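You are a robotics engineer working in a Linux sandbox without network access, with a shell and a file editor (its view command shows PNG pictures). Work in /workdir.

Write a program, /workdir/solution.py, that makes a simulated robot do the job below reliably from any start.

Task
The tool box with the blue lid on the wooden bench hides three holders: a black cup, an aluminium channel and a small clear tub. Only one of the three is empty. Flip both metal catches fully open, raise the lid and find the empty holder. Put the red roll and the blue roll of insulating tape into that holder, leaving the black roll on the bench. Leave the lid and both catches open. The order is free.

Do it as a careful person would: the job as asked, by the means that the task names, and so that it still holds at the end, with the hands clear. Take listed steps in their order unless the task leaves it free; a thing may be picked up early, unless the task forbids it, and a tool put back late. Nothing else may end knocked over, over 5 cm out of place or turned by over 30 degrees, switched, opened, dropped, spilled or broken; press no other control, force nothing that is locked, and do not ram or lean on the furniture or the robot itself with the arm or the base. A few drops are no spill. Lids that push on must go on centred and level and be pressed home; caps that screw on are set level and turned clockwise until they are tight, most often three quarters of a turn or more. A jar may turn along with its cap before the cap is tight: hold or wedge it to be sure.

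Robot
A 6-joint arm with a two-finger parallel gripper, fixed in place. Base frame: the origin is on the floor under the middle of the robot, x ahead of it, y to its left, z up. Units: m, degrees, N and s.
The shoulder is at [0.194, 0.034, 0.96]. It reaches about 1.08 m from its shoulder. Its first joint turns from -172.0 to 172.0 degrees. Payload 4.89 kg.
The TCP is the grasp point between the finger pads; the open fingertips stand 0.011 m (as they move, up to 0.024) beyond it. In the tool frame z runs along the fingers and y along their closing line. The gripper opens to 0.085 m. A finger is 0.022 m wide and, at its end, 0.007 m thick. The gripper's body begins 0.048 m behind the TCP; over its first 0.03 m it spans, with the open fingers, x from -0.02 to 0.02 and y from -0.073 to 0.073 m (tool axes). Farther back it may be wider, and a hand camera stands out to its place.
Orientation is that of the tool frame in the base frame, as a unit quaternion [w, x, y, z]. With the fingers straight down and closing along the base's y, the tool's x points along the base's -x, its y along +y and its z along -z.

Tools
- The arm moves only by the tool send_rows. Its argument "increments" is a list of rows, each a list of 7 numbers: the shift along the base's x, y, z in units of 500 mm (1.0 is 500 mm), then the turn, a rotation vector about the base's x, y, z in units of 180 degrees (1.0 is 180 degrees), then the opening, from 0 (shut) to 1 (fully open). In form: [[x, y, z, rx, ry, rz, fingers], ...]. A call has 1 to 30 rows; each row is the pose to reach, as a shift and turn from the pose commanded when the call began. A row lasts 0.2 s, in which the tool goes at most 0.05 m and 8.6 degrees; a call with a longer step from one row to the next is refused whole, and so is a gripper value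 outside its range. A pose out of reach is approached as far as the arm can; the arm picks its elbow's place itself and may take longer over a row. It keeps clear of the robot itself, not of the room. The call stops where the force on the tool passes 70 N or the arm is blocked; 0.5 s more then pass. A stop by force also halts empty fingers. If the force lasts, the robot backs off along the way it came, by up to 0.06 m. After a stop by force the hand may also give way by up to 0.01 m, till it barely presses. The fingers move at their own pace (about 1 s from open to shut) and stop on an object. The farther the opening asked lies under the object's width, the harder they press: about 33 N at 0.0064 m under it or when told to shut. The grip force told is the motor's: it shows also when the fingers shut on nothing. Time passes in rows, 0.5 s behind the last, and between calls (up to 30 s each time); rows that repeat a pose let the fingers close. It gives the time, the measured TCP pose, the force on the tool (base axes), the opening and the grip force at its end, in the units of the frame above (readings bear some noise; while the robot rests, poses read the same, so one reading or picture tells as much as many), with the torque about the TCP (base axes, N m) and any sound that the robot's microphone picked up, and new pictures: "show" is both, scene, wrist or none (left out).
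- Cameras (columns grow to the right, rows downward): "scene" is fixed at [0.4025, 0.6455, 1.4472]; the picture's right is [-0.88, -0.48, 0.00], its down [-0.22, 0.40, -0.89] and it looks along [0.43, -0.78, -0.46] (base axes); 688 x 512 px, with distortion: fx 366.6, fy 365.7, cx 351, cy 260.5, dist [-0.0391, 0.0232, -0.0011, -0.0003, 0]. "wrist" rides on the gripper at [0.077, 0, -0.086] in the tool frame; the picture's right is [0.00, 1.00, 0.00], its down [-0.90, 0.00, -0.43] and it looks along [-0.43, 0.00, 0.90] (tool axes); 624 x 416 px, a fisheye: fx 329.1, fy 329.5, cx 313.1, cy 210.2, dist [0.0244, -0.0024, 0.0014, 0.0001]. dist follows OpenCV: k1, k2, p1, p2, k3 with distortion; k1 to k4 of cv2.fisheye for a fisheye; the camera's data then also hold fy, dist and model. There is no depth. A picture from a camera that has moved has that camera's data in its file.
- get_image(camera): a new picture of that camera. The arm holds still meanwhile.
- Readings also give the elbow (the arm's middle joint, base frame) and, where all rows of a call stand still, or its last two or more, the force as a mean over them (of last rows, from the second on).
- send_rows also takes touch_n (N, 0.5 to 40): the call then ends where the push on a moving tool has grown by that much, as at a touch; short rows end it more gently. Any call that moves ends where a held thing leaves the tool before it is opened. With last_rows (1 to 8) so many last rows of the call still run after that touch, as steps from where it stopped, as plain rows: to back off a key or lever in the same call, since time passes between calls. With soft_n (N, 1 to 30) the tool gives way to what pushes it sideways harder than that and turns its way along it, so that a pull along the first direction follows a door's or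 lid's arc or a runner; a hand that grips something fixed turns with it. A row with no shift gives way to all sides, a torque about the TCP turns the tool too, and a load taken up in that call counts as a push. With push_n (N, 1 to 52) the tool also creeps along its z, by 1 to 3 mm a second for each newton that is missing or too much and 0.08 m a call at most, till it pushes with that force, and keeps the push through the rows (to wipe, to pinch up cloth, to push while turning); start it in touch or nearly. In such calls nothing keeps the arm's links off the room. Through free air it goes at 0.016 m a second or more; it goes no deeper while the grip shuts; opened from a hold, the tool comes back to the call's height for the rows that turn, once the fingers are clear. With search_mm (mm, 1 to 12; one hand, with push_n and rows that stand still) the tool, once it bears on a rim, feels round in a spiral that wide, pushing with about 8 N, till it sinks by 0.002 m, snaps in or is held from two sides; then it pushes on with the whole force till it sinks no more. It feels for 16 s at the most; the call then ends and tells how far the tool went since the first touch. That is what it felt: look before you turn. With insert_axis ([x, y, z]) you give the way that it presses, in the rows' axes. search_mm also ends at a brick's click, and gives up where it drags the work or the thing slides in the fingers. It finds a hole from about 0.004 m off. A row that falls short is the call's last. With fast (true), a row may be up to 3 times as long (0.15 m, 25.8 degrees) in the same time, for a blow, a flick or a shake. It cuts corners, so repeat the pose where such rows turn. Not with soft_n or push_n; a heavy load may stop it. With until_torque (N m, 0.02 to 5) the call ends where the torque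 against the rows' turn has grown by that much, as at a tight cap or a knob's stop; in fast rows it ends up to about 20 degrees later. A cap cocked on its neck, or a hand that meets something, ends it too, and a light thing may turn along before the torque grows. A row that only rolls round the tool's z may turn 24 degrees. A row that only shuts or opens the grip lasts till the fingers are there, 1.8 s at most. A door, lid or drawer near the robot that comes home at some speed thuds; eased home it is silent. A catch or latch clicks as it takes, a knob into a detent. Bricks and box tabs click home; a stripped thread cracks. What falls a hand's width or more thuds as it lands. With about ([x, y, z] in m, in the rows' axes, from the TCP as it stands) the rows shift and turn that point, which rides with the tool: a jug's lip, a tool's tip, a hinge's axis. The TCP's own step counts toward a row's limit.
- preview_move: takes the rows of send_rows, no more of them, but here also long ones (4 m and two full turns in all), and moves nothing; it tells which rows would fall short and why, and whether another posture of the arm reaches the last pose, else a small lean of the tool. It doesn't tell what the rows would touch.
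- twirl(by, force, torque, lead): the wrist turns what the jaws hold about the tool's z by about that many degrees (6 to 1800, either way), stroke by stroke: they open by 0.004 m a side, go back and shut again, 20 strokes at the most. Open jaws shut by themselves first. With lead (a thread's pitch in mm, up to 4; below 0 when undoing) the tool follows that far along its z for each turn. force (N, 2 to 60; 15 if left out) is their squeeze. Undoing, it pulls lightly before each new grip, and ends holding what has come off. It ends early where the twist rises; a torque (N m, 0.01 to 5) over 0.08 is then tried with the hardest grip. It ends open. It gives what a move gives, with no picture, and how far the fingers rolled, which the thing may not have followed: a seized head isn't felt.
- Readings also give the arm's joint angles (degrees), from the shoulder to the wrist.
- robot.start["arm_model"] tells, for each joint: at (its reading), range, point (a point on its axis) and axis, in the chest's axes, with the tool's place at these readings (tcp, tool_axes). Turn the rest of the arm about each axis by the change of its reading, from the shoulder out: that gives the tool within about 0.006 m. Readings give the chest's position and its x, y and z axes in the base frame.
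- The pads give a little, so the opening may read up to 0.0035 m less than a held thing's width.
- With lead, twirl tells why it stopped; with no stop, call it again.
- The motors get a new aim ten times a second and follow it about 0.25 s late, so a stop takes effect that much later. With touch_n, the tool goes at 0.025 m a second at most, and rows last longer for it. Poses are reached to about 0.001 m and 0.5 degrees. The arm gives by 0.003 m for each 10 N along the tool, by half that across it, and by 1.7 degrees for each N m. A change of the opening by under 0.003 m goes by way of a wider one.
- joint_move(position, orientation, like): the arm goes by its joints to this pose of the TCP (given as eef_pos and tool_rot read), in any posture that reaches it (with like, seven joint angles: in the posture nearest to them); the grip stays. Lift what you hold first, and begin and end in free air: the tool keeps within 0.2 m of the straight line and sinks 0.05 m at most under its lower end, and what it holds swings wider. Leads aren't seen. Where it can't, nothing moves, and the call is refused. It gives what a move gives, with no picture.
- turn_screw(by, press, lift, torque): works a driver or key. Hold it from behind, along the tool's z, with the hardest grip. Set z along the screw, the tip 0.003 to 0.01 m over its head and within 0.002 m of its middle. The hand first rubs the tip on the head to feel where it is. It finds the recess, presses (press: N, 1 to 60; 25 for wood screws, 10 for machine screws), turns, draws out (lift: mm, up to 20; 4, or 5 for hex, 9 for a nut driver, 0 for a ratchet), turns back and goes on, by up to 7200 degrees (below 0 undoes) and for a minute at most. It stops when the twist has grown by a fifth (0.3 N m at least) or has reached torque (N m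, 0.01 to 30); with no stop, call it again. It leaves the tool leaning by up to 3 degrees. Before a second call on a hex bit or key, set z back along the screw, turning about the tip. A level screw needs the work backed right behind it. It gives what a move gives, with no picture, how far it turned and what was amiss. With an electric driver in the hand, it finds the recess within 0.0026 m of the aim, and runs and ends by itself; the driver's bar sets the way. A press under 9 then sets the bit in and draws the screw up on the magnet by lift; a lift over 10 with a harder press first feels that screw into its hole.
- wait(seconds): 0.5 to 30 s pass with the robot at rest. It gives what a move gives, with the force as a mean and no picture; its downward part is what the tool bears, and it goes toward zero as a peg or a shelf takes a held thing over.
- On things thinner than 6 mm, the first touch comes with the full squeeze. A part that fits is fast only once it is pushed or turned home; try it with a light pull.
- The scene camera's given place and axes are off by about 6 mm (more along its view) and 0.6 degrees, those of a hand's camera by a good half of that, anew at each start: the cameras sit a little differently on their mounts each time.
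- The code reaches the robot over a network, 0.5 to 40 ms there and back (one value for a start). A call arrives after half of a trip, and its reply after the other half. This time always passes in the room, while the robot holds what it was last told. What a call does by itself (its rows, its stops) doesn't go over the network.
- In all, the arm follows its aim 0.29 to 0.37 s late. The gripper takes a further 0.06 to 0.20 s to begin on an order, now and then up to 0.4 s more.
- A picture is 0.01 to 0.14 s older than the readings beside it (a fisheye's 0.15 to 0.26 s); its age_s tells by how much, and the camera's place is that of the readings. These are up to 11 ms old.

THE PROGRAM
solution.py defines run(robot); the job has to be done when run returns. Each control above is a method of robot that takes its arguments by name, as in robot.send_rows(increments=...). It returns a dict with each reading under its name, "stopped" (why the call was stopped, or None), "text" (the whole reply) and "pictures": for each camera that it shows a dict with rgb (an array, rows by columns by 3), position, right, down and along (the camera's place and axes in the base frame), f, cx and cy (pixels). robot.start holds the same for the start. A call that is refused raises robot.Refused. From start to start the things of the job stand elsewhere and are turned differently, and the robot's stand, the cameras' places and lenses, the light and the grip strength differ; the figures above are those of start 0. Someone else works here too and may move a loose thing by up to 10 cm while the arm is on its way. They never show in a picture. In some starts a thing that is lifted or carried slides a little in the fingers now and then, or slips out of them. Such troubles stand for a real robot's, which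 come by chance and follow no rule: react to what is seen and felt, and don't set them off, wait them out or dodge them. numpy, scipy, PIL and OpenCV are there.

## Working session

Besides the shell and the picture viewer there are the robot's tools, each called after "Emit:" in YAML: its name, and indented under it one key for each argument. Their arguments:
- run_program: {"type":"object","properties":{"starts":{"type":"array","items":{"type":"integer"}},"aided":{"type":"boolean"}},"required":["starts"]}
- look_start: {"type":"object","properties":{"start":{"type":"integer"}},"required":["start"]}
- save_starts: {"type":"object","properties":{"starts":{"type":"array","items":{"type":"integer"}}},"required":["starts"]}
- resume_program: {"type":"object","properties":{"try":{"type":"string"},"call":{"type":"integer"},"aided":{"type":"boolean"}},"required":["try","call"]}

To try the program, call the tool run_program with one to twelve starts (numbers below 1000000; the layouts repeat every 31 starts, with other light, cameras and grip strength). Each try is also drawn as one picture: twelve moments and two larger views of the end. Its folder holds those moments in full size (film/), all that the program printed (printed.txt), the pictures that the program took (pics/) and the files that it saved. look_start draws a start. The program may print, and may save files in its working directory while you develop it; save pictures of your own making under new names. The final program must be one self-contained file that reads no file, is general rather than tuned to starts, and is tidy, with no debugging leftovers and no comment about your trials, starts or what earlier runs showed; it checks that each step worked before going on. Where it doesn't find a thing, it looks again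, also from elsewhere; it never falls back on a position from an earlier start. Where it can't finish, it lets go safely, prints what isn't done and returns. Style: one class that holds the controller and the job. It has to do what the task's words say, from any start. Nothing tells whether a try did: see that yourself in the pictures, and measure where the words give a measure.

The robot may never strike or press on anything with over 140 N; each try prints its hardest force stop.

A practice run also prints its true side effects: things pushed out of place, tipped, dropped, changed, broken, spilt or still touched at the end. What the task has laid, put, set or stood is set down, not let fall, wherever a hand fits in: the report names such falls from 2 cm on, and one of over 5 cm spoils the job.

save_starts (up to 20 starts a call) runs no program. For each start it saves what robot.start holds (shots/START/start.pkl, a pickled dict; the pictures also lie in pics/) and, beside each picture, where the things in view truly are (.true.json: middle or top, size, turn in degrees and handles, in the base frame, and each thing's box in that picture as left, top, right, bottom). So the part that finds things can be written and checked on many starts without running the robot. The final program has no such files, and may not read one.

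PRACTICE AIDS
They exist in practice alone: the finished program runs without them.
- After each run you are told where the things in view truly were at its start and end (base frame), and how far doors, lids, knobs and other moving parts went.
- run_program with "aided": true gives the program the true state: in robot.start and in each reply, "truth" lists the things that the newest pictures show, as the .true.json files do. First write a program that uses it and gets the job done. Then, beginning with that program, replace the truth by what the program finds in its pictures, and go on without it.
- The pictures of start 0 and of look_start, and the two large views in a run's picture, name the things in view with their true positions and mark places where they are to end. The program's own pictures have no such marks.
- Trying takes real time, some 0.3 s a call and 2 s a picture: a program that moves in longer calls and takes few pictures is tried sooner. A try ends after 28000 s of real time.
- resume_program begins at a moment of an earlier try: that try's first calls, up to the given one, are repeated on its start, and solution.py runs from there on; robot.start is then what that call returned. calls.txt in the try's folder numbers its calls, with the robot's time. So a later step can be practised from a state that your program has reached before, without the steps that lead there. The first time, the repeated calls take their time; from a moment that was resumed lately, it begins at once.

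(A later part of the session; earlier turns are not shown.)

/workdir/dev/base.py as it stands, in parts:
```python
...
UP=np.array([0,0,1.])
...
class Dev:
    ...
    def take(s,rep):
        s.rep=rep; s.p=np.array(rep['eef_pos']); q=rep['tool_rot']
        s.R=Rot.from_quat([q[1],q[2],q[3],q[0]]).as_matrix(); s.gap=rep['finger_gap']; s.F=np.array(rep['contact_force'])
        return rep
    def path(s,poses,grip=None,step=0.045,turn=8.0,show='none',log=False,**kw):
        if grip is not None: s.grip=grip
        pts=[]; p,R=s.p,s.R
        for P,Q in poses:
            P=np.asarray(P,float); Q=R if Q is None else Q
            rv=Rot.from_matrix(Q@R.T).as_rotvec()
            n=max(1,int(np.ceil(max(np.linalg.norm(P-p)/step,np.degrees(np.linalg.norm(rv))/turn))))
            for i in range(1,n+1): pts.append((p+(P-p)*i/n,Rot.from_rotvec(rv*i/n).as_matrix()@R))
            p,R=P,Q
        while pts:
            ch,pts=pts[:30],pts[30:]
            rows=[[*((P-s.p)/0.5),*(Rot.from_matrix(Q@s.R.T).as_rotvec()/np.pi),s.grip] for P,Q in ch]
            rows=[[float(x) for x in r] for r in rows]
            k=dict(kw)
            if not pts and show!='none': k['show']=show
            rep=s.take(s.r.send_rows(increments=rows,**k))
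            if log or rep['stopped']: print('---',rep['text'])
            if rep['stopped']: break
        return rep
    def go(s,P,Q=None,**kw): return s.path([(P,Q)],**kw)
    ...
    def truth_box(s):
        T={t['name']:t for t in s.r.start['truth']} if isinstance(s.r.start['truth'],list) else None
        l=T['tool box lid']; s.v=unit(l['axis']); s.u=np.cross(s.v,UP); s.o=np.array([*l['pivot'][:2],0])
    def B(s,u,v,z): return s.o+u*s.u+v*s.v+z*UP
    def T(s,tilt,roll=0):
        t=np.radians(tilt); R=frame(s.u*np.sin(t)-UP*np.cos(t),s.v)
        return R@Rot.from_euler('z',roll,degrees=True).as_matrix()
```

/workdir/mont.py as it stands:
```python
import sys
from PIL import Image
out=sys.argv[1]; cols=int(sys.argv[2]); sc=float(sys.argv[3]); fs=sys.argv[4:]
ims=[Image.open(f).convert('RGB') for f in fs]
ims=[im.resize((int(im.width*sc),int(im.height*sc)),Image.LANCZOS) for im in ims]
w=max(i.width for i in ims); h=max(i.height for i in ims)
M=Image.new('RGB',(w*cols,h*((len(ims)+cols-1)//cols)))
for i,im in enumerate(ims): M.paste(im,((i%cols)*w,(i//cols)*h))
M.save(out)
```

View /workdir/v/m.png

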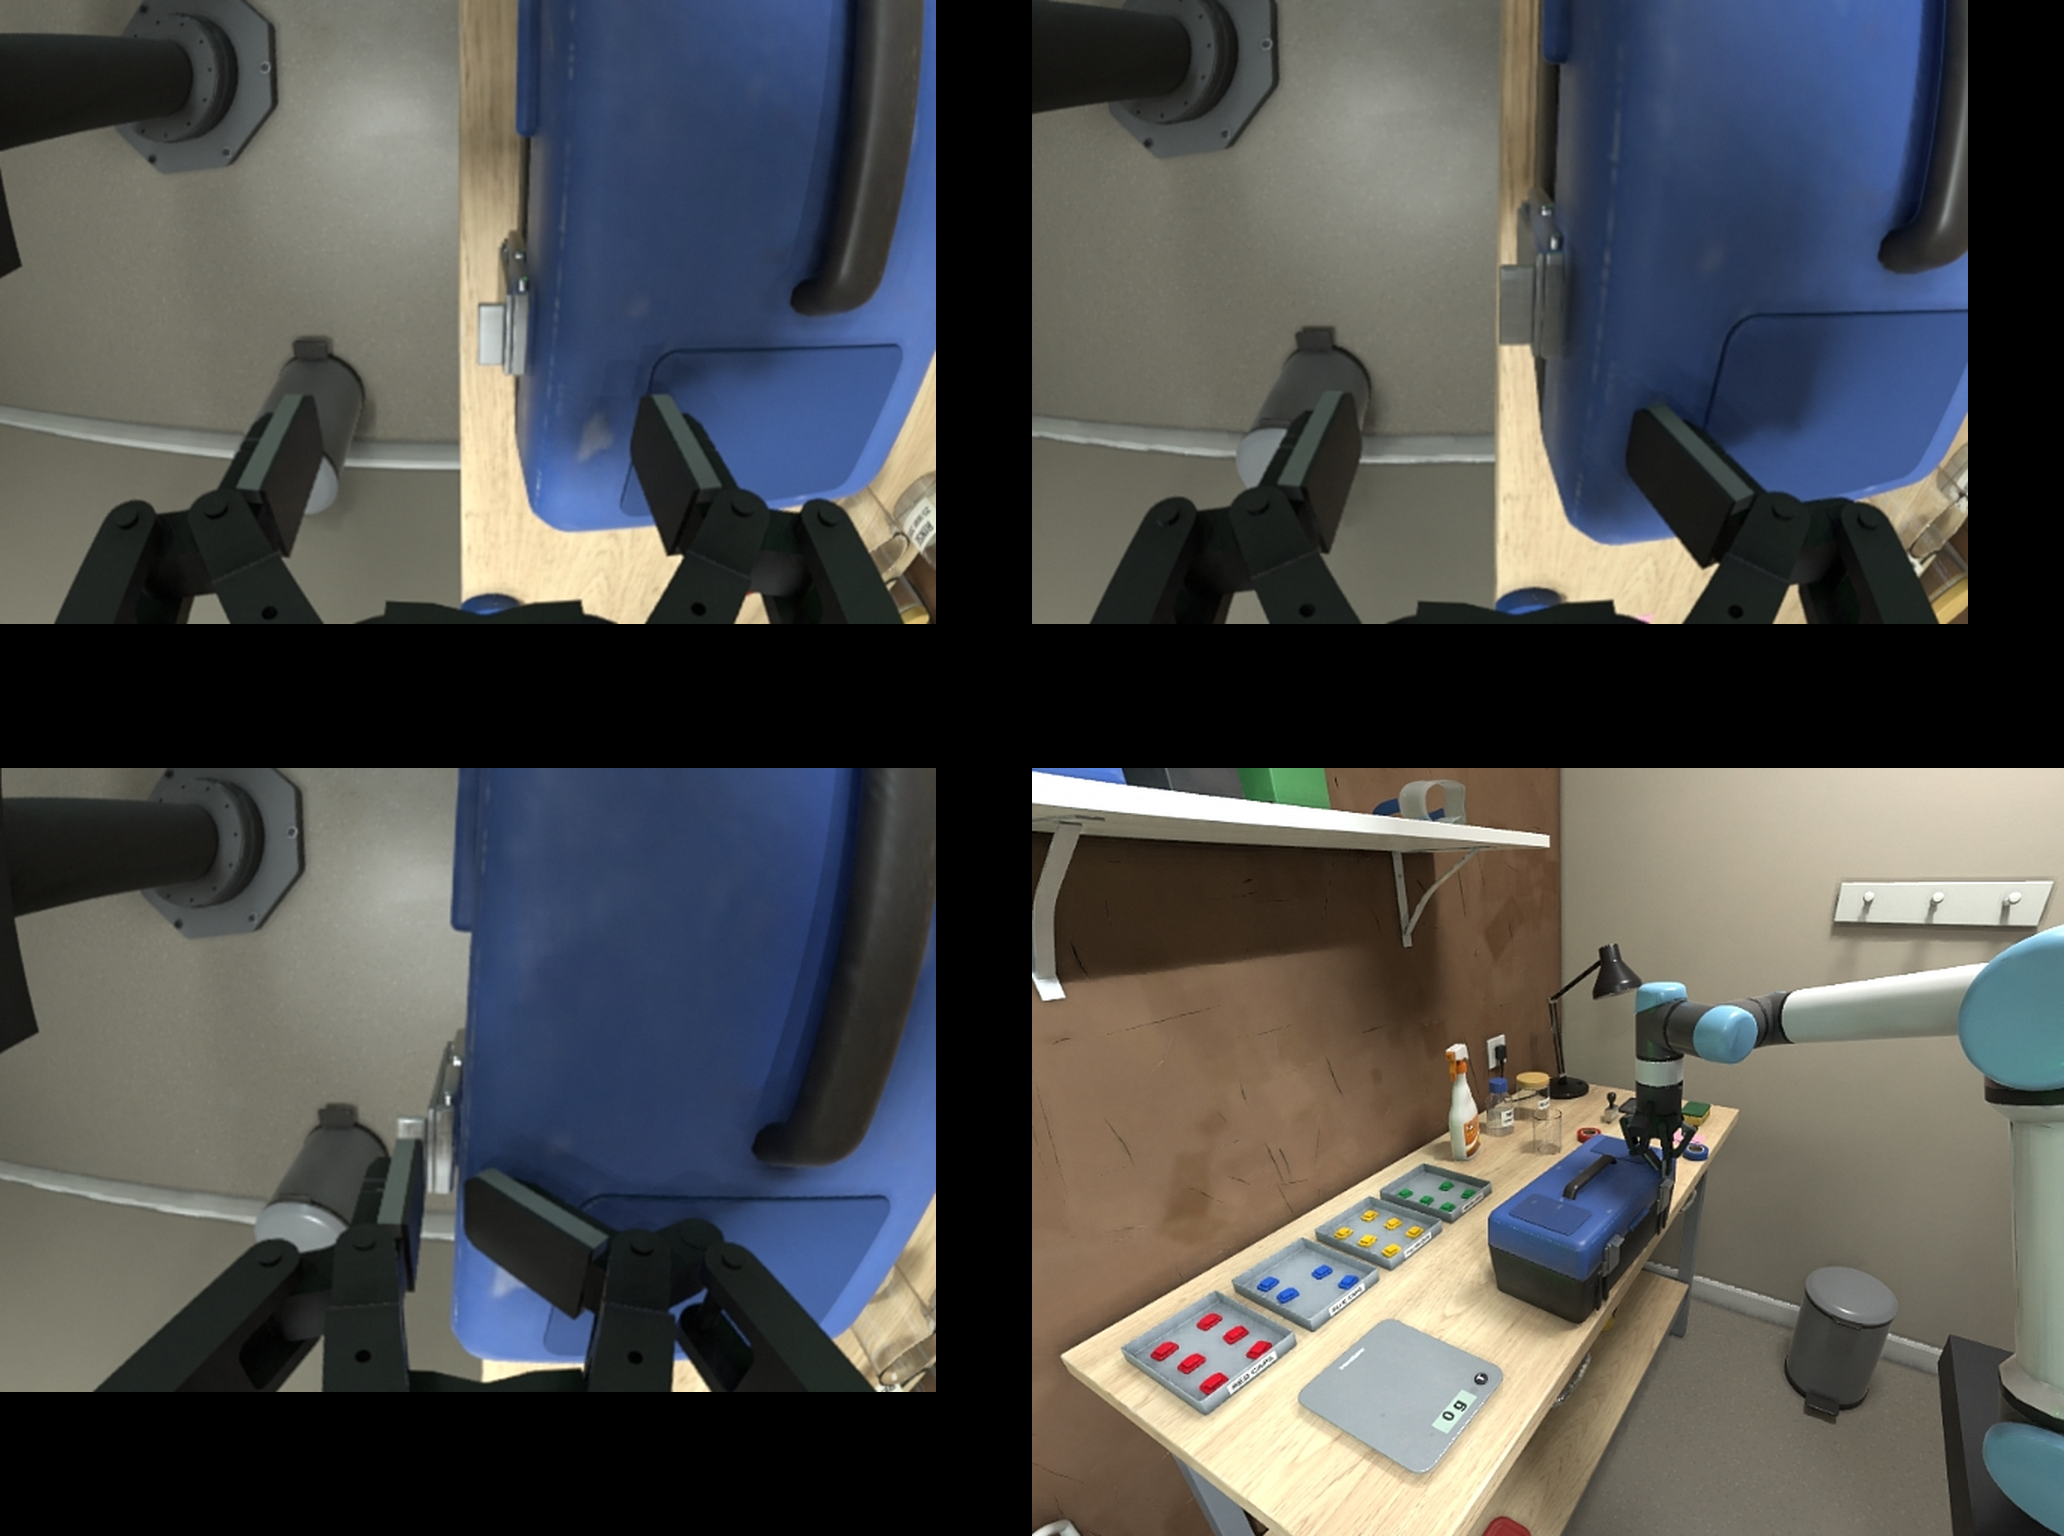

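```bash
cd /workdir; cat > dev/cam.py <<'E'
import numpy as np, cv2, json, pickle
from PIL import Image
def load(path):
    d=json.load(open(path.replace('.png','.json'))); d={k:(np.array(v) if isinstance(v,list) else v) for k,v in d.items()}
    d['rgb']=np.array(Image.open(path).convert('RGB')); return d
def axes(c): return np.array([c['right'],c['down'],c['along']])
def project(c,P):
    P=np.asarray(P,float); q=(P-c['position'])@axes(c).T; x,y,z=q[...,0],q[...,1],q[...,2]; k=c['dist']
    if c['model']=='fisheye':
        r=np.hypot(x,y)+1e-12; t=np.arctan2(r,z); t2=t*t; s=t*(1+t2*(k[0]+t2*(k[1]+t2*(k[2]+t2*k[3]))))/r; a,b=x*s,y*s
    else:
        x=x/z;y=y/z; r2=x*x+y*y; g=1+r2*(k[0]+r2*(k[1]+r2*k[4])); a=x*g+2*k[2]*x*y+k[3]*(r2+2*x*x); b=y*g+k[2]*(r2+2*y*y)+2*k[3]*x*y
    return np.stack([c['f']*a+c['cx'],c['fy']*b+c['cy']],-1)
def ray(c,px):
    px=np.asarray(px,float).reshape(-1,1,2); K=np.array([[c['f'],0,c['cx']],[0,c['fy'],c['cy']],[0,0,1]])
    n=(cv2.fisheye.undistortPoints(px,K,np.asarray(c['dist'],float)) if c['model']=='fisheye' else cv2.undistortPoints(px,K,np.asarray(c['dist'],float))).reshape(-1,2)
    d=np.c_[n,np.ones(len(n))]@axes(c); return d/np.linalg.norm(d,axis=1,keepdims=True)
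def tri(obs):
    A=np.zeros((3,3));b=np.zeros(3)
    for c,p in obs:
        d=ray(c,p)[0]; M=np.eye(3)-np.outer(d,d); A+=M; b+=M@c['position']
    X=np.linalg.solve(A,b); return X,[float(np.round(np.linalg.norm(project(c,X)-p),1)) for c,p in obs]
def onplane(c,px,z):
    d=ray(c,px); return c['position']+d*((z-c['position'][2])/d[:,2])[:,None]
def warp(c,o,e1,e2,r1,r2,res):
    a=np.arange(r1[0],r1[1],res); b=np.arange(r2[0],r2[1],res)
    P=np.asarray(o)+a[None,:,None]*np.asarray(e1)+b[:,None,None]*np.asarray(e2)
    m=project(c,P).astype(np.float32); return cv2.remap(c['rgb'],m[...,0],m[...,1],cv2.INTER_CUBIC)
E
cat > /tmp/t.py <<'E'
import sys; sys.path.insert(0,'dev')
from cam import *
R='runs/003_start0/pics/'
C={k:load(R+n+'_wrist.png') for k,n in zip('abcdefgh',['002','004','007','009','011','013','017','019'])}
def P(k,x,y):
    off={'a':(0,0),'b':(936,0),'c':(0,624),'d':(936,624),'e':(0,1248),'f':(936,1248),'g':(0,0),'h':(1032,0)}[k]
    return (C[k],np.array([(x-off[0]+.5)/1.5-.5,(y-off[1]+.5)/1.5-.5]))
o=np.array([0.861,-0.07,0])
def t(n,*obs):
    X,e=tri(obs); print(n,np.round(X-o,4),e)
t('lip left end',P('a',430,184),P('b',1338,280),P('c',174,974),P('d',1314,994),P('e',375,1657))
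t('lip right end',P('a',522,184),P('b',1470,280),P('c',315,976),P('d',1499,994),P('e',578,1657))
t('tabR out corner -v',P('a',320,167),P('b',1184,266),P('g',479,364),P('h',1502,342))
t('tabR out corner +v',P('a',352,167),P('b',1226,266),P('g',479,304),P('h',1502,266))
t('hook top R -v',P('b',1179,296),P('d',1108,1031),P('e',160,1703),P('g',524,375))
t('baseplate bottom -v',P('d',1143,919),P('e',165,1553),P('f',1346,1553))
t('baseplate bottom +v',P('d',1226,920),P('e',268,1553),P('f',1476,1553))
t('handle end -v',P('a',364,312),P('b',1262,462),P('d',1254,1160),P('g',797,305))
t('pad corner front -v',P('a',342,245),P('b',1215,391),P('g',655,352))
t('seam corner -v',P('d',1043,977),P('e',83,1622),P('f',1210,1634))
t('seam corner +v',P('d',1766,975),P('e',866,1627),P('c',642,972))
ims=[warp(C[k],[0.861,-0.07,z],[0,-1,0],[-1,0,0],(-.22,.22),(-0.03,.23),0.0005) for k,z in (('a',0.998),('b',0.998))]
Image.fromarray(np.hstack(ims)).save('v/m.png')
E
python3 /tmp/t.py
```

```text
lip left end [-0.1801 -0.0327  0.9504] [1.6, 1.8, 3.1, 3.5, 2.9]
lip right end [-0.1799  0.0358  0.95  ] [1.0, 1.8, 4.1, 2.8, 3.0]
tabR out corner -v [-0.2016 -0.107   0.9908] [8.1, 10.4, 17.6, 67.4]
tabR out corner +v [-0.2003 -0.0903  0.9815] [9.9, 11.4, 14.2, 72.9]
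hook top R -v [-0.1807 -0.1167  0.9714] [2.9, 4.2, 5.0, 2.9]
baseplate bottom -v [-0.1792 -0.1209  0.9151] [4.4, 1.4, 4.6]
baseplate bottom +v [-0.1778 -0.0771  0.9152] [2.5, 2.7, 2.9]
handle end -v [-0.0975 -0.0753  0.9995] [2.2, 1.3, 0.6, 6.5]
pad corner front -v [-0.1449 -0.0881  1.0036] [3.9, 1.3, 7.3]
seam corner -v [-0.1744 -0.1704  0.9439] [3.2, 2.5, 4.0]
seam corner +v [-0.1732  0.1726  0.9427] [5.0, 4.5, 5.9]
```

```bash
cd /workdir; cat >> /tmp/t.py <<'E'
def grid(im,r1,r2,res,st=0.01):
    im=im.copy()
    for a in np.arange(np.ceil(r1[0]/st)*st,r1[1],st):
        x=int((a-r1[0])/res); cv2.line(im,(x,0),(x,12),(255,0,0),1); cv2.putText(im,'%d'%round(a*1000),(x-10,24),0,0.35,(255,0,0))
    for b in np.arange(np.ceil(r2[0]/st)*st,r2[1],st):
        y=int((b-r2[0])/res); cv2.line(im,(0,y),(12,y),(255,0,0),1); cv2.putText(im,'%d'%round(b*1000),(14,y+4),0,0.35,(255,0,0))
    return im
r1=(.06,.14); r2=(.16,.215); res=0.00015
ims=[grid(warp(C[k],[0.861,-0.07,z],[0,-1,0],[-1,0,0],r1,r2,res),r1,r2,res) for k,z in (('a',0.97),('b',0.97),('g',0.97))]
r2=(-.99,-.935)
ims2=[grid(warp(C[k],[0.861+z,-0.07,0],[0,-1,0],[0,0,-1],r1,r2,res),r1,r2,res) for k,z in (('d',-.187),('e',-.187),('f',-.187))]
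Image.fromarray(np.vstack([np.hstack(ims),np.hstack(ims2)])).save('v/m.png')
E
python3 /tmp/t.py >/dev/null
```

```text
(no output)
```

View /workdir/v/m.png

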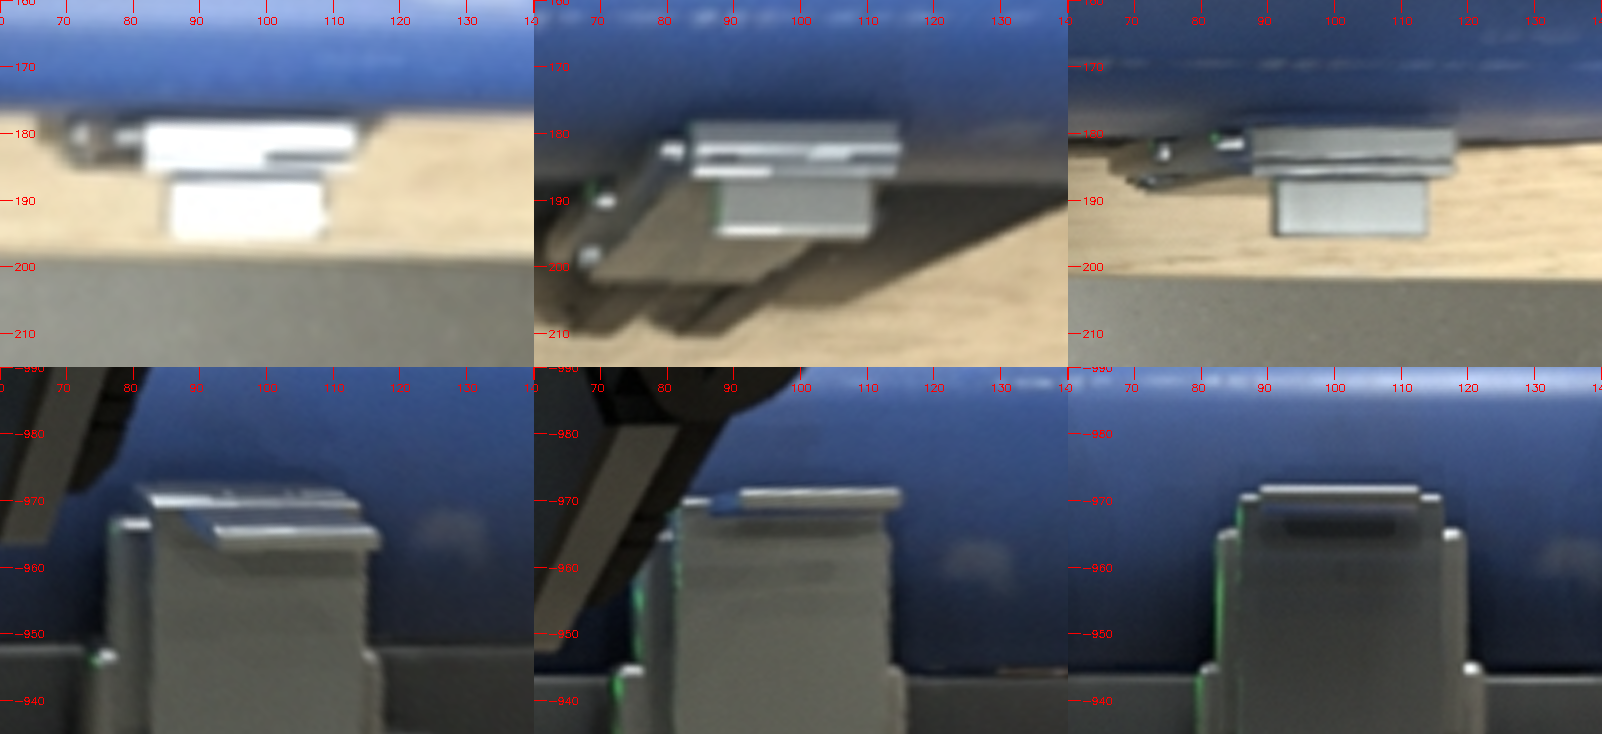

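```bash
cd /workdir; cat >> dev/base.py <<'E'
    def loc(s,p=None):
        d=(s.p if p is None else np.asarray(p))-s.o; return np.round([d@s.u,d@s.v,d[2]],4)
    def log(s,tag=''):
        F=s.F; T=np.array(s.rep['torque'])
        extra=[l for l in s.rep['text'].split('\n') if not l.startswith(('clock','eef','tool_rot','contact','torque','finger','joint','elbow','chest'))]
        print(tag,s.loc(),'F',np.round([F@s.u,F@s.v,F[2]],1),'T',np.round([T@s.u,T@s.v,T[2]],2),'gap',s.gap,s.rep['finger_force'],extra or '')
    def state(s,cam='wrist'):
        rep=s.r.get_image(camera=cam)
        print('   truth',[(t['name'],t.get('now'),s.loc(t.get('pivot',t['centre'])).tolist()) for t in rep['truth'] if 'tool box' in t['name']])
        return rep
E
cat > dev/e2.py <<'E'
def run(robot):
    d=Dev(robot); d.truth_box()
    d.go(d.B(-0.10,-0.30,1.10),d.T(0),grip=0)
    for g in (0,0.3,0.6,1.0):
        d.go(d.B(-0.14,-0.30,0.895),d.T(0),grip=g); d.go(d.p,grip=g)
        d.go(d.B(-0.14,-0.30,0.855),touch_n=3,step=0.003); d.log('bench')
        d.go(d.B(-0.14,-0.30,0.895))
    d.go(d.B(-0.2,-0.30,1.05),grip=0)
    d.go(d.B(-0.201,-0.101,1.05))
    d.go(d.B(-0.201,-0.101,1.003)); d.log('above'); d.state()
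    d.go(d.B(-0.201,-0.101,0.985),touch_n=3,step=0.002); d.log('touch')
    z0=d.p[2]
    def tip(th,a=0.047,b=0.008):
        t=np.radians(th); return np.array([-0.182-a*np.sin(t)-b*np.cos(t),0.923+a*np.cos(t)-b*np.sin(t)])
    base=d.loc(); last=np.zeros(2)
    def rel(du,dz):
        rep=d.take(robot.send_rows(increments=[[*((du*d.u+dz*UP)/0.5).tolist(),0,0,0,0]]))
    rel(0,-0.002); d.log('press')
    prev=tip(0)
    for th in [3,6,10,15,20,30,40,50,60,70,80,90,100]:
        q=tip(th); rel(*(q-prev)); prev=q; d.log(th)
        if th in (10,30,60,100): d.state()
    d.go(d.p+0.05*UP); d.state()
E
cat dev/base.py dev/e2.py > solution.py
```

```text
(no output)
```

Emit:
run_program:
  starts: [0]
  aided: true

```text
start 0: the program ran to its end; ended at 51 s after 42 calls; force stops 0; side effects: none; picture: runs/004_start0/film.png
truly, at the start (base frame, m): left tool box catch middle [0.673, 0.031, 0.951], turned to 0.0 degrees (shut 0.0, open 100.0); right tool box catch middle [0.673, -0.171, 0.951], turned to 0.0 degrees (shut 0.0, open 100.0); tool box lid middle [0.767, -0.07, 0.986], turned to -0.0 degrees (shut 0.0, open 105.0); insulating tape middle [0.683, -0.546, 0.859], turned 174.0 degrees; insulating tape middle [0.951, -0.514, 0.859], turned -129.0 degrees
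truly, at the end (base frame, m): left tool box catch middle [0.674, 0.03, 0.951], turned to 0.0 degrees (shut 0.0, open 100.0); right tool box catch middle [0.653, -0.172, 0.928], turned to 69.5 degrees (shut 0.0, open 100.0); tool box lid middle [0.769, -0.07, 0.986], turned to -0.0 degrees (shut 0.0, open 105.0); insulating tape middle [0.683, -0.546, 0.859], turned 174.0 degrees; insulating tape middle [0.951, -0.514, 0.859], turned -129.0 degrees; tool box middle [0.772, -0.07, 0.896], turned -90.0 degrees; insulating tape middle [0.84, -0.35, 0.859], turned -90.0 degrees; left side bench drawer middle [0.853, 0.104, 0.728], slid to 0.0 (shut 0.0, open 0.415); green plastic cap middle [1.049, -0.135, 0.859], turned -77.0 degrees
truly, parts that move: left tool box catch turns from 0 (shut) to 100 (open) degrees: 0 at the start, 0 to 0 on the way, 0 at the end; right tool box catch turns from 0 (shut) to 100 (open) degrees: 0 at the start, 0 to 99.3 on the way, 69.5 at the end; tool box lid turns from 0 (shut) to 105 (open) degrees: -0 at the start, -0 to -0 on the way, -0 at the end; right side bench drawer slides from 0 (shut) to 415 (open) mm: 0 at the start, 0 to 0 on the way, 0 at the end; spray cleaner trigger turns from 0 (shut) to 20 (open) degrees: -0 at the start, -0 to -0 on the way, -0 at the end; left side bench drawer slides from 0 (shut) to 415 (open) mm: 0 at the start, 0 to 0 on the way, 0 at the end; bench scale tare button slides from 0 (shut) to 2 (open) mm: -0 at the start, -0 to -0 on the way, -0 at the end
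nded pose now lies on the row's line, as far along as the tool got
touch [-0.2011 -0.1011  0.9948] F [0.1 0.1 1.2] T [-0.01  0.05  0.  ] gap 0.0 23.0 ["stopped in row 8: the force on the tool changed by as much as was asked; the commanded pose now lies on the row's line, as far along as the tool got"]
press [-0.2011 -0.101   0.9947] F [-0.7  0.4  4.3] T [ 0.03 -0.05  0.02] gap 0.0 23.1 
3 [-0.2016 -0.1013  0.9946] F [ 0.  -0.4  4.9] T [ 0.   -0.07 -0.02] gap 0.0 22.8 
6 [-0.2033 -0.1008  0.9945] F [ 2.7 -0.2  5. ] T [-0.05 -0.13 -0.01] gap 0.0 23.0 
10 [-0.2072 -0.1005  0.9938] F [ 2.  -1.   6.6] T [-0.01 -0.13 -0.01] gap 0.0 23.5 
   truth [('left tool box catch', 0.0, [-0.183, 0.101, 0.923]), ('right tool box catch', 4.5, [-0.183, -0.101, 0.923]), ('tool box lid', -0.0, [0.0, 0.0, 0.944]), ('tool box', None, [-0.091, 0.0, 0.896])]
15 [-0.212  -0.1008  0.9919] F [-1.8  1.7  5.8] T [ 0.02 -0.07  0.01] gap 0.0 23.0 
20 [-0.2164 -0.1009  0.99  ] F [-2.8  2.   5.1] T [ 0.06 -0.01  0.05] gap 0.0 23.1 
30 [-0.2237 -0.1007  0.9852] F [-4.   0.5  6. ] T [0.02 0.02 0.01] gap 0.0 23.0 
   truth [('left tool box catch', 0.0, [-0.182, 0.101, 0.923]), ('right tool box catch', 26.7, [-0.183, -0.101, 0.923]), ('tool box lid', -0.0, [0.0, 0.0, 0.944]), ('tool box', None, [-0.091, 0.0, 0.896])]
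40 [-0.2299 -0.1007  0.9791] F [-6.5  1.   5.2] T [0.   0.08 0.03] gap 0.0 23.0 
50 [-0.2348 -0.1012  0.9711] F [-5.3 -0.6  3.2] T [-0.01  0.12 -0.02] gap 0.0 23.3 
60 [-0.2385 -0.1011  0.9628] F [-4.3 -0.1  1.4] T [0.03 0.06 0.03] gap 0.0 22.7 
   truth [('left tool box catch', 0.0, [-0.182, 0.1, 0.923]), ('right tool box catch', 60.1, [-0.181, -0.101, 0.923]), ('tool box lid', -0.0, [0.001, 0.0, 0.944]), ('tool box', None, [-0.09, 0.0, 0.896])]
70 [-0.2404 -0.1013  0.9545] F [-3.2 -1.8  1.5] T [-0.04  0.04 -0.03] gap 0.0 23.6 
80 [-0.241  -0.1011  0.9459] F [-4.8 -0.9 -0.6] T [-0.03  0.08  0.  ] gap 0.0 23.2 
90 [-0.2404 -0.1009  0.9371] F [-3.8 -1.7 -0.4] T [-0.03  0.03 -0.04] gap 0.0 22.9 
100 [-0.2397 -0.101   0.9299] F [-4.7 -2.5  0.5] T [-0.03  0.05  0.  ] gap 0.0 22.7 
   truth [('left tool box catch', 0.0, [-0.182, 0.1, 0.923]), ('right tool box catch', 99.3, [-0.181, -0.101, 0.923]), ('tool box lid', -0.0, [0.001, 0.0, 0.944]), ('tool box', None, [-0.09, 0.0, 0.896])]
   truth [('left tool box catch', 0.0, [-0.181, 0.1, 0.923]), ('right tool box catch', 69.5, [-0.18, -0.102, 0.923]), ('tool box lid', -0.0, [0.002, 0.001, 0.944]), ('tool box', None, [-0.089, 0.0, 0.896])]
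```

```bash
cd /workdir; d=$(ls -d runs/* | tail -1); grep -v -E '^(tool_rot|elbow|joint|chest|torque|finger|eef|contact)' $d/printed.txt | cut -c1-250
```

```text
--- clock: 9.9
stopped in row 10: the force on the tool changed by as much as was asked; the commanded pose now lies on the row's line, as far along as the tool got
bench [-0.1396 -0.2997  0.8738] F [ 0.3 -0.3  1.5] T [ 0.05  0.   -0.01] gap 0.0 25.4 ["stopped in row 10: the force on the tool changed by as much as was asked; the commanded pose now lies on the row's line, as far along as the tool got"]
--- clock: 15.7
stopped in row 10: the force on the tool changed by as much as was asked; the commanded pose now lies on the row's line, as far along as the tool got
bench [-0.1407 -0.3014  0.8739] F [-0.2 -0.6  0.9] T [ 0.03  0.01 -0.01] gap 0.026 0.0 ["stopped in row 10: the force on the tool changed by as much as was asked; the commanded pose now lies on the row's line, as far along as the tool got"]
--- clock: 21.7
stopped in row 10: the force on the tool changed by as much as was asked; the commanded pose now lies on the row's line, as far along as the tool got
bench [-0.1392 -0.3003  0.8708] F [-0.2 -0.3  1.4] T [0.01 0.03 0.02] gap 0.051 0.6 ["stopped in row 10: the force on the tool changed by as much as was asked; the commanded pose now lies on the row's line, as far along as the tool got"]
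--- clock: 28.5
stopped in row 14: the force on the tool changed by as much as was asked; the commanded pose now lies on the row's line, as far along as the tool got
bench [-0.1406 -0.2994  0.8609] F [-0.6 -0.4  1.3] T [ 0.02  0.02 -0.04] gap 0.0853 0.3 ["stopped in row 14: the force on the tool changed by as much as was asked; the commanded pose now lies on the row's line, as far along as the tool got"]
above [-0.2007 -0.1016  1.003 ] F [-0.1 -0.4  0.2] T [0.   0.02 0.  ] gap 0.0 26.6 
   truth [('left tool box catch', 0.0, [-0.182, 0.101, 0.923]), ('right tool box catch', 0.0, [-0.183, -0.101, 0.923]), ('tool box lid', -0.0, [0.0, 0.0, 0.944]), ('tool box', None, [-0.091, 0.0, 0.896])]
--- clock: 37.0
stopped in row 8: the force on the tool changed by as much as was asked; the commanded pose now lies on the row's line, as far along as the tool got
touch [-0.2011 -0.1011  0.9948] F [0.1 0.1 1.2] T [-0.01  0.05  0.  ] gap 0.0 23.0 ["stopped in row 8: the force on the tool changed by as much as was asked; the commanded pose now lies on the row's line, as far along as the tool got"]
press [-0.2011 -0.101   0.9947] F [-0.7  0.4  4.3] T [ 0.03 -0.05  0.02] gap 0.0 23.1 
3 [-0.2016 -0.1013  0.9946] F [ 0.  -0.4  4.9] T [ 0.   -0.07 -0.02] gap 0.0 22.8 
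6 [-0.2033 -0.1008  0.9945] F [ 2.7 -0.2  5. ] T [-0.05 -0.13 -0.01] gap 0.0 23.0 
10 [-0.2072 -0.1005  0.9938] F [ 2.  -1.   6.6] T [-0.01 -0.13 -0.01] gap 0.0 23.5 
   truth [('left tool box catch', 0.0, [-0.183, 0.101, 0.923]), ('right tool box catch', 4.5, [-0.183, -0.101, 0.923]), ('tool box lid', -0.0, [0.0, 0.0, 0.944]), ('tool box', None, [-0.091, 0.0, 0.896])]
15 [-0.212  -0.1008  0.9919] F [-1.8  1.7  5.8] T [ 0.02 -0.07  0.01] gap 0.0 23.0 
20 [-0.2164 -0.1009  0.99  ] F [-2.8  2.   5.1] T [ 0.06 -0.01  0.05] gap 0.0 23.1 
30 [-0.2237 -0.1007  0.9852] F [-4.   0.5  6. ] T [0.02 0.02 0.01] gap 0.0 23.0 
   truth [('left tool box catch', 0.0, [-0.182, 0.101, 0.923]), ('right tool box catch', 26.7, [-0.183, -0.101, 0.923]), ('tool box lid', -0.0, [0.0, 0.0, 0.944]), ('tool box', None, [-0.091, 0.0, 0.896])]
40 [-0.2299 -0.1007  0.9791] F [-6.5  1.   5.2] T [0.   0.08 0.03] gap 0.0 23.0 
50 [-0.2348 -0.1012  0.9711] F [-5.3 -0.6  3.2] T [-0.01  0.12 -0.02] gap 0.0 23.3 
60 [-0.2385 -0.1011  0.9628] F [-4.3 -0.1  1.4] T [0.03 0.06 0.03] gap 0.0 22.7 
   truth [('left tool box catch', 0.0, [-0.182, 0.1, 0.923]), ('right tool box catch', 60.1, [-0.181, -0.101, 0.923]), ('tool box lid', -0.0, [0.001, 0.0, 0.944]), ('tool box', None, [-0.09, 0.0, 0.896])]
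70 [-0.2404 -0.1013  0.9545] F [-3.2 -1.8  1.5] T [-0.04  0.04 -0.03] gap 0.0 23.6 
80 [-0.241  -0.1011  0.9459] F [-4.8 -0.9 -0.6] T [-0.03  0.08  0.  ] gap 0.0 23.2 
90 [-0.2404 -0.1009  0.9371] F [-3.8 -1.7 -0.4] T [-0.03  0.03 -0.04] gap 0.0 22.9 
100 [-0.2397 -0.101   0.9299] F [-4.7 -2.5  0.5] T [-0.03  0.05  0.  ] gap 0.0 22.7 
   truth [('left tool box catch', 0.0, [-0.182, 0.1, 0.923]), ('right tool box catch', 99.3, [-0.181, -0.101, 0.923]), ('tool box lid', -0.0, [0.001, 0.0, 0.944]), ('tool box', None, [-0.09, 0.0, 0.896])]
   truth [('left tool box catch', 0.0, [-0.181, 0.1, 0.923]), ('right tool box catch', 69.5, [-0.18, -0.102, 0.923]), ('tool box lid', -0.0, [0.002, 0.001, 0.944]), ('tool box', None, [-0.089, 0.0, 0.896])]
```

```bash
cd /workdir; sed -i "s/if log or rep\['stopped'\]: print('---',rep\['text'\])/if log: print('---',rep['text'])/; s/gap',s.gap,s.rep\['finger_force'\],extra or '')/gap',s.gap,s.rep['finger_force'],[e[:90] for e in extra] or '')/" dev/base.py
cat >> dev/base.py <<'E'
    def rel(s,pts,grip=None,**kw):
        if grip is not None: s.grip=grip
        return s.take(s.r.send_rows(increments=[[*((du*s.u+dz*UP)/0.5).tolist(),0,0,0,s.grip] for du,dz in pts],**kw))
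    def catch(d,v):
        def tip(th,a=0.047,b=0.008):
            t=np.radians(th); return np.array([-0.182-a*np.sin(t)-b*np.cos(t),0.923+a*np.cos(t)-b*np.sin(t)])
        d.path([(d.B(-0.201,v,1.03),d.T(0)),(d.B(-0.201,v,1.003),None)],grip=0)
        d.go(d.B(-0.201,v,0.985),touch_n=3,step=0.002); d.log('touch')
        d.rel([tip(t)-tip(0)+[0,-0.002] for t in (0,4,8,12,16,20,25,30,35,40,45,50)]); d.log('50')
        q=d.loc()
        d.path([(d.B(q[0]-0.004,v,q[2]+0.006),None),(d.B(q[0]-0.004,v,0.997),None),(d.B(-0.220,v,0.997),None)],step=0.01); d.log('over')
        d.path([(d.B(tip(t,0.049,-0.004)[0]-0.002,v,tip(t,0.049,-0.004)[1]+0.024),None) for t in (50,60,70,80,90,100,110)],touch_n=5,step=0.003); d.log('end')
        d.go(d.p+0.06*UP); d.state()
E
cat > dev/e3.py <<'E'
def run(robot):
    d=Dev(robot); d.truth_box()
    d.go(d.B(-0.20,-0.101,1.10),d.T(0),grip=0)
    d.catch(-0.101); d.go(d.B(-0.23,-0.101,1.04)); d.catch(0.101)
    d.go(d.B(-0.26,0,1.02)); d.log('ready')
    b=75; R=d.T(b)
    def tcp(u,z): return d.B(u,0,z)-R@np.array([-0.011,0,0.024])
    d.go(tcp(-0.21,0.938),R); d.log('front'); d.state()
    d.go(tcp(-0.17,0.938),touch_n=2,step=0.002); d.log('wall')
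    d.rel([(-0.001,0)]); 
    def lip(ph,r=(-0.1775,0.001)):
        t=np.radians(ph); return np.array([r[0]*np.cos(t)+r[1]*np.sin(t),0.944-r[0]*np.sin(t)+r[1]*np.cos(t)])
    d.go(d.p+0.012*UP,touch_n=1.5,step=0.002); d.log('lip')
    prev=lip(0)
    for ph in (1,3,6,10,15,20,30):
        q=lip(ph); d.rel([(q-prev)*k for k in (.33,.66,1)]); prev=q; d.log(ph)
    d.state()
    d.rel([(0,-0.005),(0,-0.01)]); d.log('down'); d.state()
    d.rel([(0,0.005),(0,0.01)]); d.log('up')
    for ph in (40,50,60,65,70,75,80,85,90,95,100):
        q=lip(ph); d.rel([(q-prev)*k for k in (.25,.5,.75,1)]); prev=q; d.log(ph)
        if ph>=60: d.state()
    d.go(d.B(-0.1,0,1.15),d.T(20)); d.state()
    d.go(d.B(-0.06,0,1.12),d.T(-15)); d.state()
    d.go(d.B(-0.06,0,1.02),d.T(-15)); d.state()
    d.go(d.B(-0.06,0.1,1.02),d.T(-15)); d.state()
    d.go(d.B(-0.06,-0.1,1.02),d.T(-15),grip=1); d.state(); d.state('scene')
E
cat dev/base.py dev/e3.py > solution.py
cat > last.sh <<'E'
#!/bin/bash
d=$(ls -d /workdir/runs/* | tail -${1:-1} | head -1); echo $d; cut -c1-${2:-220} $d/printed.txt
E
chmod +x last.sh
```

```text
(no output)
```

Emit:
run_program:
  starts: [0]
  aided: true

```text
start 0: the program ran to its end; ended at 80 s after 64 calls; force stops 0; side effects: none; picture: runs/005_start0/film.png
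truly, at the start (base frame, m): left tool box catch middle [0.673, 0.031, 0.951], turned to 0.0 degrees (shut 0.0, open 100.0); right tool box catch middle [0.673, -0.171, 0.951], turned to 0.0 degrees (shut 0.0, open 100.0); tool box lid middle [0.767, -0.07, 0.986], turned to -0.0 degrees (shut 0.0, open 105.0); insulating tape middle [0.683, -0.546, 0.859], turned 174.0 degrees; insulating tape middle [0.951, -0.514, 0.859], turned -129.0 degrees
truly, at the end (base frame, m): left tool box catch middle [0.654, 0.032, 0.913], turned to 100.0 degrees (shut 0.0, open 100.0); right tool box catch middle [0.653, -0.17, 0.913], turned to 100.0 degrees (shut 0.0, open 100.0); tool box lid middle [0.927, -0.071, 1.024], turned to 105.0 degrees (shut 0.0, open 105.0); insulating tape middle [0.683, -0.546, 0.859], turned 174.0 degrees; spare parts box middle [0.772, 0.005, 0.884], turned -90.0 degrees; insulating tape middle [0.951, -0.514, 0.859], turned -129.0 degrees; fifty millimetre setting block middle [0.806, -0.16, 0.883], turned -90.0 degrees; sorting cup middle [0.806, -0.16, 0.886], turned -90.0 degrees; tool box middle [0.772, -0.07, 0.896], turned -90.0 degrees; blue plastic cap middle [0.727, -0.165, 0.861], turned -90.0 degrees; aluminium channel middle [0.726, -0.165, 0.86], turned -90.0 degrees; insulating tape middle [0.84, -0.35, 0.859], turned -90.0 degrees; lab beaker middle [1.015, -0.41, 0.897], turned -90.0 degrees; green cap tray middle [1.11, -0.105, 0.863], turned -90.0 degrees; yellow plastic cap middle [1.053, 0.027, 0.859], turned -91.0 degrees; green plastic cap middle [1.11, -0.071, 0.859], turned -80.0 degrees
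truly, parts that move: left tool box catch turns from 0 (shut) to 100 (open) degrees: 0 at the start, 0 to 100 on the way, 100 at the end; right tool box catch turns from 0 (shut) to 100 (open) degrees: 0 at the start, 0 to 100 on the way, 100 at the end; tool box lid turns from 0 (shut) to 105 (open) degrees: -0 at the start, -0 to 105 on the way, 105 at the end; left side bench drawer slides from 0 (shut) to 415 (open) mm: 0 at the start, 0 to 0 on the way, 0 at the end; bench scale tare button slides from 0 (shut) to 2 (open) mm: -0 at the start, -0 to -0 on the way, -0 at the end; spray cleaner trigger turns from 0 (shut) to 20 (open) degrees: -0 at the start, -0 to -0 on the way, -0 at the end
e-02  3.0000e-04  1.1174e+00] F [-0.1 -0.1  0.4] T [0.03 0.01 0.04] gap 0.0002 26.4 
   truth [('left tool box catch', 100.0, [-0.18, 0.101, 0.923]), ('right tool box catch', 100.0, [-0.181, -0.1, 0.923]), ('tool box lid', 105.0, [0.002, -0.001, 0.944]), ('tool box', None, [-0.089, 0.0, 0.896])]
90 [-2.8800e-02  8.0000e-04  1.1182e+00] F [ 0.5 -0.3  0.4] T [-0.01  0.01 -0.01] gap 0.0002 25.5 
   truth [('left tool box catch', 100.0, [-0.18, 0.101, 0.923]), ('right tool box catch', 100.0, [-0.181, -0.1, 0.923]), ('tool box lid', 105.0, [0.002, -0.001, 0.944]), ('tool box', None, [-0.089, 0.0, 0.896])]
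95 [-1.2800e-02 -5.0000e-04  1.1177e+00] F [ 0.6 -0.4 -0.1] T [-0.02  0.    0.  ] gap 0.0002 25.9 
   truth [('left tool box catch', 100.0, [-0.18, 0.101, 0.923]), ('right tool box catch', 100.0, [-0.181, -0.1, 0.923]), ('tool box lid', 105.0, [0.002, -0.001, 0.944]), ('tool box', None, [-0.089, 0.0, 0.896])]
100 [ 3.0000e-03 -5.0000e-04  1.1152e+00] F [0.8 1.  0.3] T [ 0.   -0.01 -0.02] gap 0.0002 25.9 
   truth [('left tool box catch', 100.0, [-0.18, 0.101, 0.923]), ('right tool box catch', 100.0, [-0.181, -0.1, 0.923]), ('tool box lid', 105.0, [0.002, -0.001, 0.944]), ('tool box', None, [-0.089, 0.0, 0.896])]
   truth [('left tool box catch', 100.0, [-0.18, 0.101, 0.923]), ('right tool box catch', 100.0, [-0.181, -0.1, 0.923]), ('tool box lid', 105.0, [0.002, -0.001, 0.944]), ('tool box', None, [-0.089, 0.0, 0.896])]
   truth [('left tool box catch', 100.0, [-0.18, 0.101, 0.923]), ('right tool box catch', 100.0, [-0.181, -0.1, 0.923]), ('tool box lid', 105.0, [0.002, -0.001, 0.944]), ('tool box', None, [-0.089, 0.0, 0.896])]
   truth [('left tool box catch', 100.0, [-0.18, 0.101, 0.923]), ('right tool box catch', 100.0, [-0.181, -0.1, 0.923]), ('tool box lid', 105.0, [0.002, -0.001, 0.944]), ('tool box', None, [-0.089, 0.0, 0.896])]
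   truth [('left tool box catch', 100.0, [-0.18, 0.101, 0.923]), ('right tool box catch', 100.0, [-0.181, -0.1, 0.923]), ('tool box lid', 105.0, [0.002, -0.001, 0.944]), ('tool box', None, [-0.089, 0.0, 0.896])]
   truth [('left tool box catch', 100.0, [-0.18, 0.101, 0.923]), ('right tool box catch', 100.0, [-0.181, -0.1, 0.923]), ('tool box lid', 105.0, [0.002, -0.001, 0.944]), ('tool box', None, [-0.089, 0.0, 0.896])]
   truth [('left tool box catch', 100.0, [-0.18, 0.101, 0.923]), ('right tool box catch', 100.0, [-0.181, -0.1, 0.923]), ('tool box lid', 105.0, [0.002, -0.001, 0.944]), ('tool box', None, [-0.089, 0.0, 0.896])]
```

```bash
cd /workdir; sed -i "s/^UP=/np.set_printoptions(suppress=True)\nUP=/; s/print('   truth',\[(t\['name'\],t.get('now'),s.loc(t.get('pivot',t\['centre'\])).tolist()) for t in rep\['truth'\] if 'tool box' in t\['name'\]\])/print('   truth',[(t['name'][:5],t.get('now')) for t in rep['truth'] if 'tool box ' in t['name']],[s.loc(t['pivot']).tolist() for t in rep['truth'] if 'box lid' in t['name']])/" dev/base.py; ./last.sh | head -44 | sed -E "s/tool box//g; s/\[-0.18[0-9]*, -?0.1[0-9]*, 0.923\]//g" | cut -c1-150; python3 mont.py v/m.png 2 1.5 $(ls runs/005_start0/pics/*.png | tail -6)
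```

```text
/workdir/runs/005_start0
touch [-0.2003 -0.1009  0.9948] F [1.  0.3 0.7] T [-0.02  0.01  0.  ] gap 0.0002 23.4 ['stopped in row 7: the force on the tool changed by as much as 
50 [-0.2358 -0.1007  0.9716] F [-4.3  0.1  2.2] T [0.   0.07 0.05] gap 0.0002 23.0 
over [-0.2192 -0.1007  0.9956] F [-0.6 -0.1  0. ] T [-0.01  0.04  0.05] gap 0.0002 25.6 
end [-0.2321 -0.1016  0.9405] F [ 0.5 -0.5  0.1] T [0.   0.01 0.02] gap 0.0002 22.7 ['stopped in row 23: the force on the tool changed by as much as w
   truth [('left  catch', 0.0, ), ('right  catch', 100.0, ), (' lid', -0.0, [0.0, 0.0, 0.944]), ('', None, [-0.091, 0.0, 0.896])]
touch [-0.2006  0.0996  0.9948] F [-0.1 -0.1  0.5] T [-0.03 -0.03 -0.01] gap 0.0002 22.8 ['stopped in row 7: the force on the tool changed by as much 
50 [-0.2358  0.1003  0.9709] F [-5.2  0.9  2.3] T [-0.03  0.11  0.01] gap 0.0002 22.5 
over [-0.2188  0.0995  0.9958] F [0.3 0.1 0.3] T [-0.01  0.04  0.02] gap 0.0002 25.7 
end [-0.2323  0.1021  0.9407] F [ 0.5 -0.5  0.1] T [ 0.    0.01 -0.03] gap 0.0002 22.6 ['stopped in row 23: the force on the tool changed by as much a
   truth [('left  catch', 100.0, ), ('right  catch', 100.0, ), (' lid', -0.0, [0.0, 0.0, 0.944]), ('', None, [-0.091, 0.0, 0.896])]
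ready [-0.2595  0.      1.0196] F [-0.4  0.  -0.1] T [ 0.   -0.04 -0.01] gap 0.0002 26.0 
front [-2.347e-01  3.000e-04  9.334e-01] F [0.5 0.6 0.7] T [-0.01  0.02 -0.03] gap 0.0002 25.9 
   truth [('left  catch', 100.0, ), ('right  catch', 100.0, ), (' lid', -0.0, [0.0, 0.0, 0.944]), ('', None, [-0.091, 0.0, 0.896])]
wall [-2.052e-01 -1.000e-04  9.338e-01] F [-1.   0.   0.7] T [-0.01 -0.01 -0.02] gap 0.0002 26.0 ['stopped in row 18: the force on the tool changed by
lip [-2.065e-01  2.000e-04  9.410e-01] F [-1.  -0.8 -1.2] T [ 0.    0.06 -0.03] gap 0.0002 22.6 ['stopped in row 7: the force on the tool changed by a
1 [-2.064e-01 -3.000e-04  9.439e-01] F [-1.4  1.5  0.7] T [0.03 0.07 0.04] gap 0.0002 23.0 
3 [-2.062e-01 -4.000e-04  9.496e-01] F [-0.3  0.4 -2.9] T [0.02 0.02 0.  ] gap 0.0002 22.7 
6 [-2.053e-01 -5.000e-04  9.592e-01] F [-1.4 -1.  -2.2] T [ 0.01  0.01 -0.04] gap 0.0002 23.0 
10 [-2.033e-01 -6.000e-04  9.715e-01] F [-0.2  0.3 -0.2] T [ 0.    0.09 -0.04] gap 0.0002 23.4 
15 [-2.001e-01 -5.000e-04  9.867e-01] F [-1.4 -1.  -1.7] T [ 0.02  0.03 -0.02] gap 0.0002 25.1 
20 [-1.9490e-01 -2.0000e-04  1.0016e+00] F [ 0.  -0.4 -1.9] T [-0.01  0.06 -0.03] gap 0.0002 25.9 
30 [-1.8280e-01 -2.0000e-04  1.0289e+00] F [-0.2  1.  -2.1] T [-0.02  0.06  0.02] gap 0.0002 26.3 
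   truth [('left  catch', 100.0, ), ('right  catch', 100.0, ), (' lid', 28.7, [0.001, 0.0, 0.944]), ('', None, [-0.09, 0.0, 0.896])]
down [-0.1842  0.      1.0219] F [-5.5  0.  -0.6] T [ 0.   -0.04 -0.03] gap 0.0002 22.7 
   truth [('left  catch', 100.0, [-0.179, 0.101, 0.923]), ('right  catch', 100.0, ), (' lid', 26.3, [0.003, -0.001, 0.944]), ('', None, [-0.088, 0.0, 
up [-0.1828  0.      1.03  ] F [-0.8  0.5 -0.3] T [-0.02  0.    0.  ] gap 0.0002 23.2 
40 [-1.645e-01 -7.000e-04  1.054e+00] F [ 0.2 -0.6 -1.3] T [0.   0.12 0.01] gap 0.0002 26.3 
50 [-1.4260e-01 -3.0000e-04  1.0765e+00] F [-1.5  0.3 -0.1] T [-0.05  0.01 -0.03] gap 0.0002 23.2 
60 [-1.176e-01 -2.000e-04  1.095e+00] F [-0.8  0.1  1.2] T [-0.03 -0.05 -0.04] gap 0.0002 23.2 
   truth [('left  catch', 100.0, [-0.179, 0.101, 0.923]), ('right  catch', 100.0, ), (' lid', 58.2, [0.003, -0.001, 0.944]), ('', None, [-0.088, 0.0, 
65 [-1.0370e-01 -1.0000e-04  1.1016e+00] F [-0.8  1.   0.3] T [ 0.01  0.01 -0.01] gap 0.0002 25.8 
   truth [('left  catch', 100.0, [-0.179, 0.101, 0.923]), ('right  catch', 100.0, ), (' lid', 63.6, [0.003, -0.001, 0.944]), ('', None, [-0.088, 0.0, 
70 [-8.8700e-02  1.0000e-04  1.1075e+00] F [0.7 0.1 1.2] T [0.03 0.02 0.03] gap 0.0002 26.1 
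   truth [('left  catch', 100.0, [-0.179, 0.101, 0.923]), ('right  catch', 100.0, ), (' lid', 73.4, [0.003, -0.001, 0.944]), ('', None, [-0.088, 0.0, 
75 [-7.4100e-02 -1.0000e-04  1.1115e+00] F [-0.6 -0.5 -0.5] T [0.03 0.01 0.  ] gap 0.0002 25.6 
   truth [('left  catch', 100.0, ), ('right  catch', 100.0, ), (' lid', 105.0, [0.002, -0.001, 0.944]), ('', None, [-0.089, 0.0, 0.896])]
80 [-5.9300e-02  9.0000e-04  1.1154e+00] F [ 0.1 -0.3 -0.2] T [ 0.04  0.01 -0.01] gap 0.0002 25.9 
   truth [('left  catch', 100.0, ), ('right  catch', 100.0, ), (' lid', 105.0, [0.002, -0.001, 0.944]), ('', None, [-0.089, 0.0, 0.896])]
85 [-4.3100e-02  3.0000e-04  1.1174e+00] F [-0.1 -0.1  0.4] T [0.03 0.01 0.04] gap 0.0002 26.4 
   truth [('left  catch', 100.0, ), ('right  catch', 100.0, ), (' lid', 105.0, [0.002, -0.001, 0.944]), ('', None, [-0.089, 0.0, 0.896])]
90 [-2.8800e-02  8.0000e-04  1.1182e+00] F [ 0.5 -0.3  0.4] T [-0.01  0.01 -0.01] gap 0.0002 25.5 
   truth [('left  catch', 100.0, ), ('right  catch', 100.0, ), (' lid', 105.0, [0.002, -0.001, 0.944]), ('', None, [-0.089, 0.0, 0.896])]
95 [-1.2800e-02 -5.0000e-04  1.1177e+00] F [ 0.6 -0.4 -0.1] T [-0.02  0.    0.  ] gap 0.0002 25.9 
```

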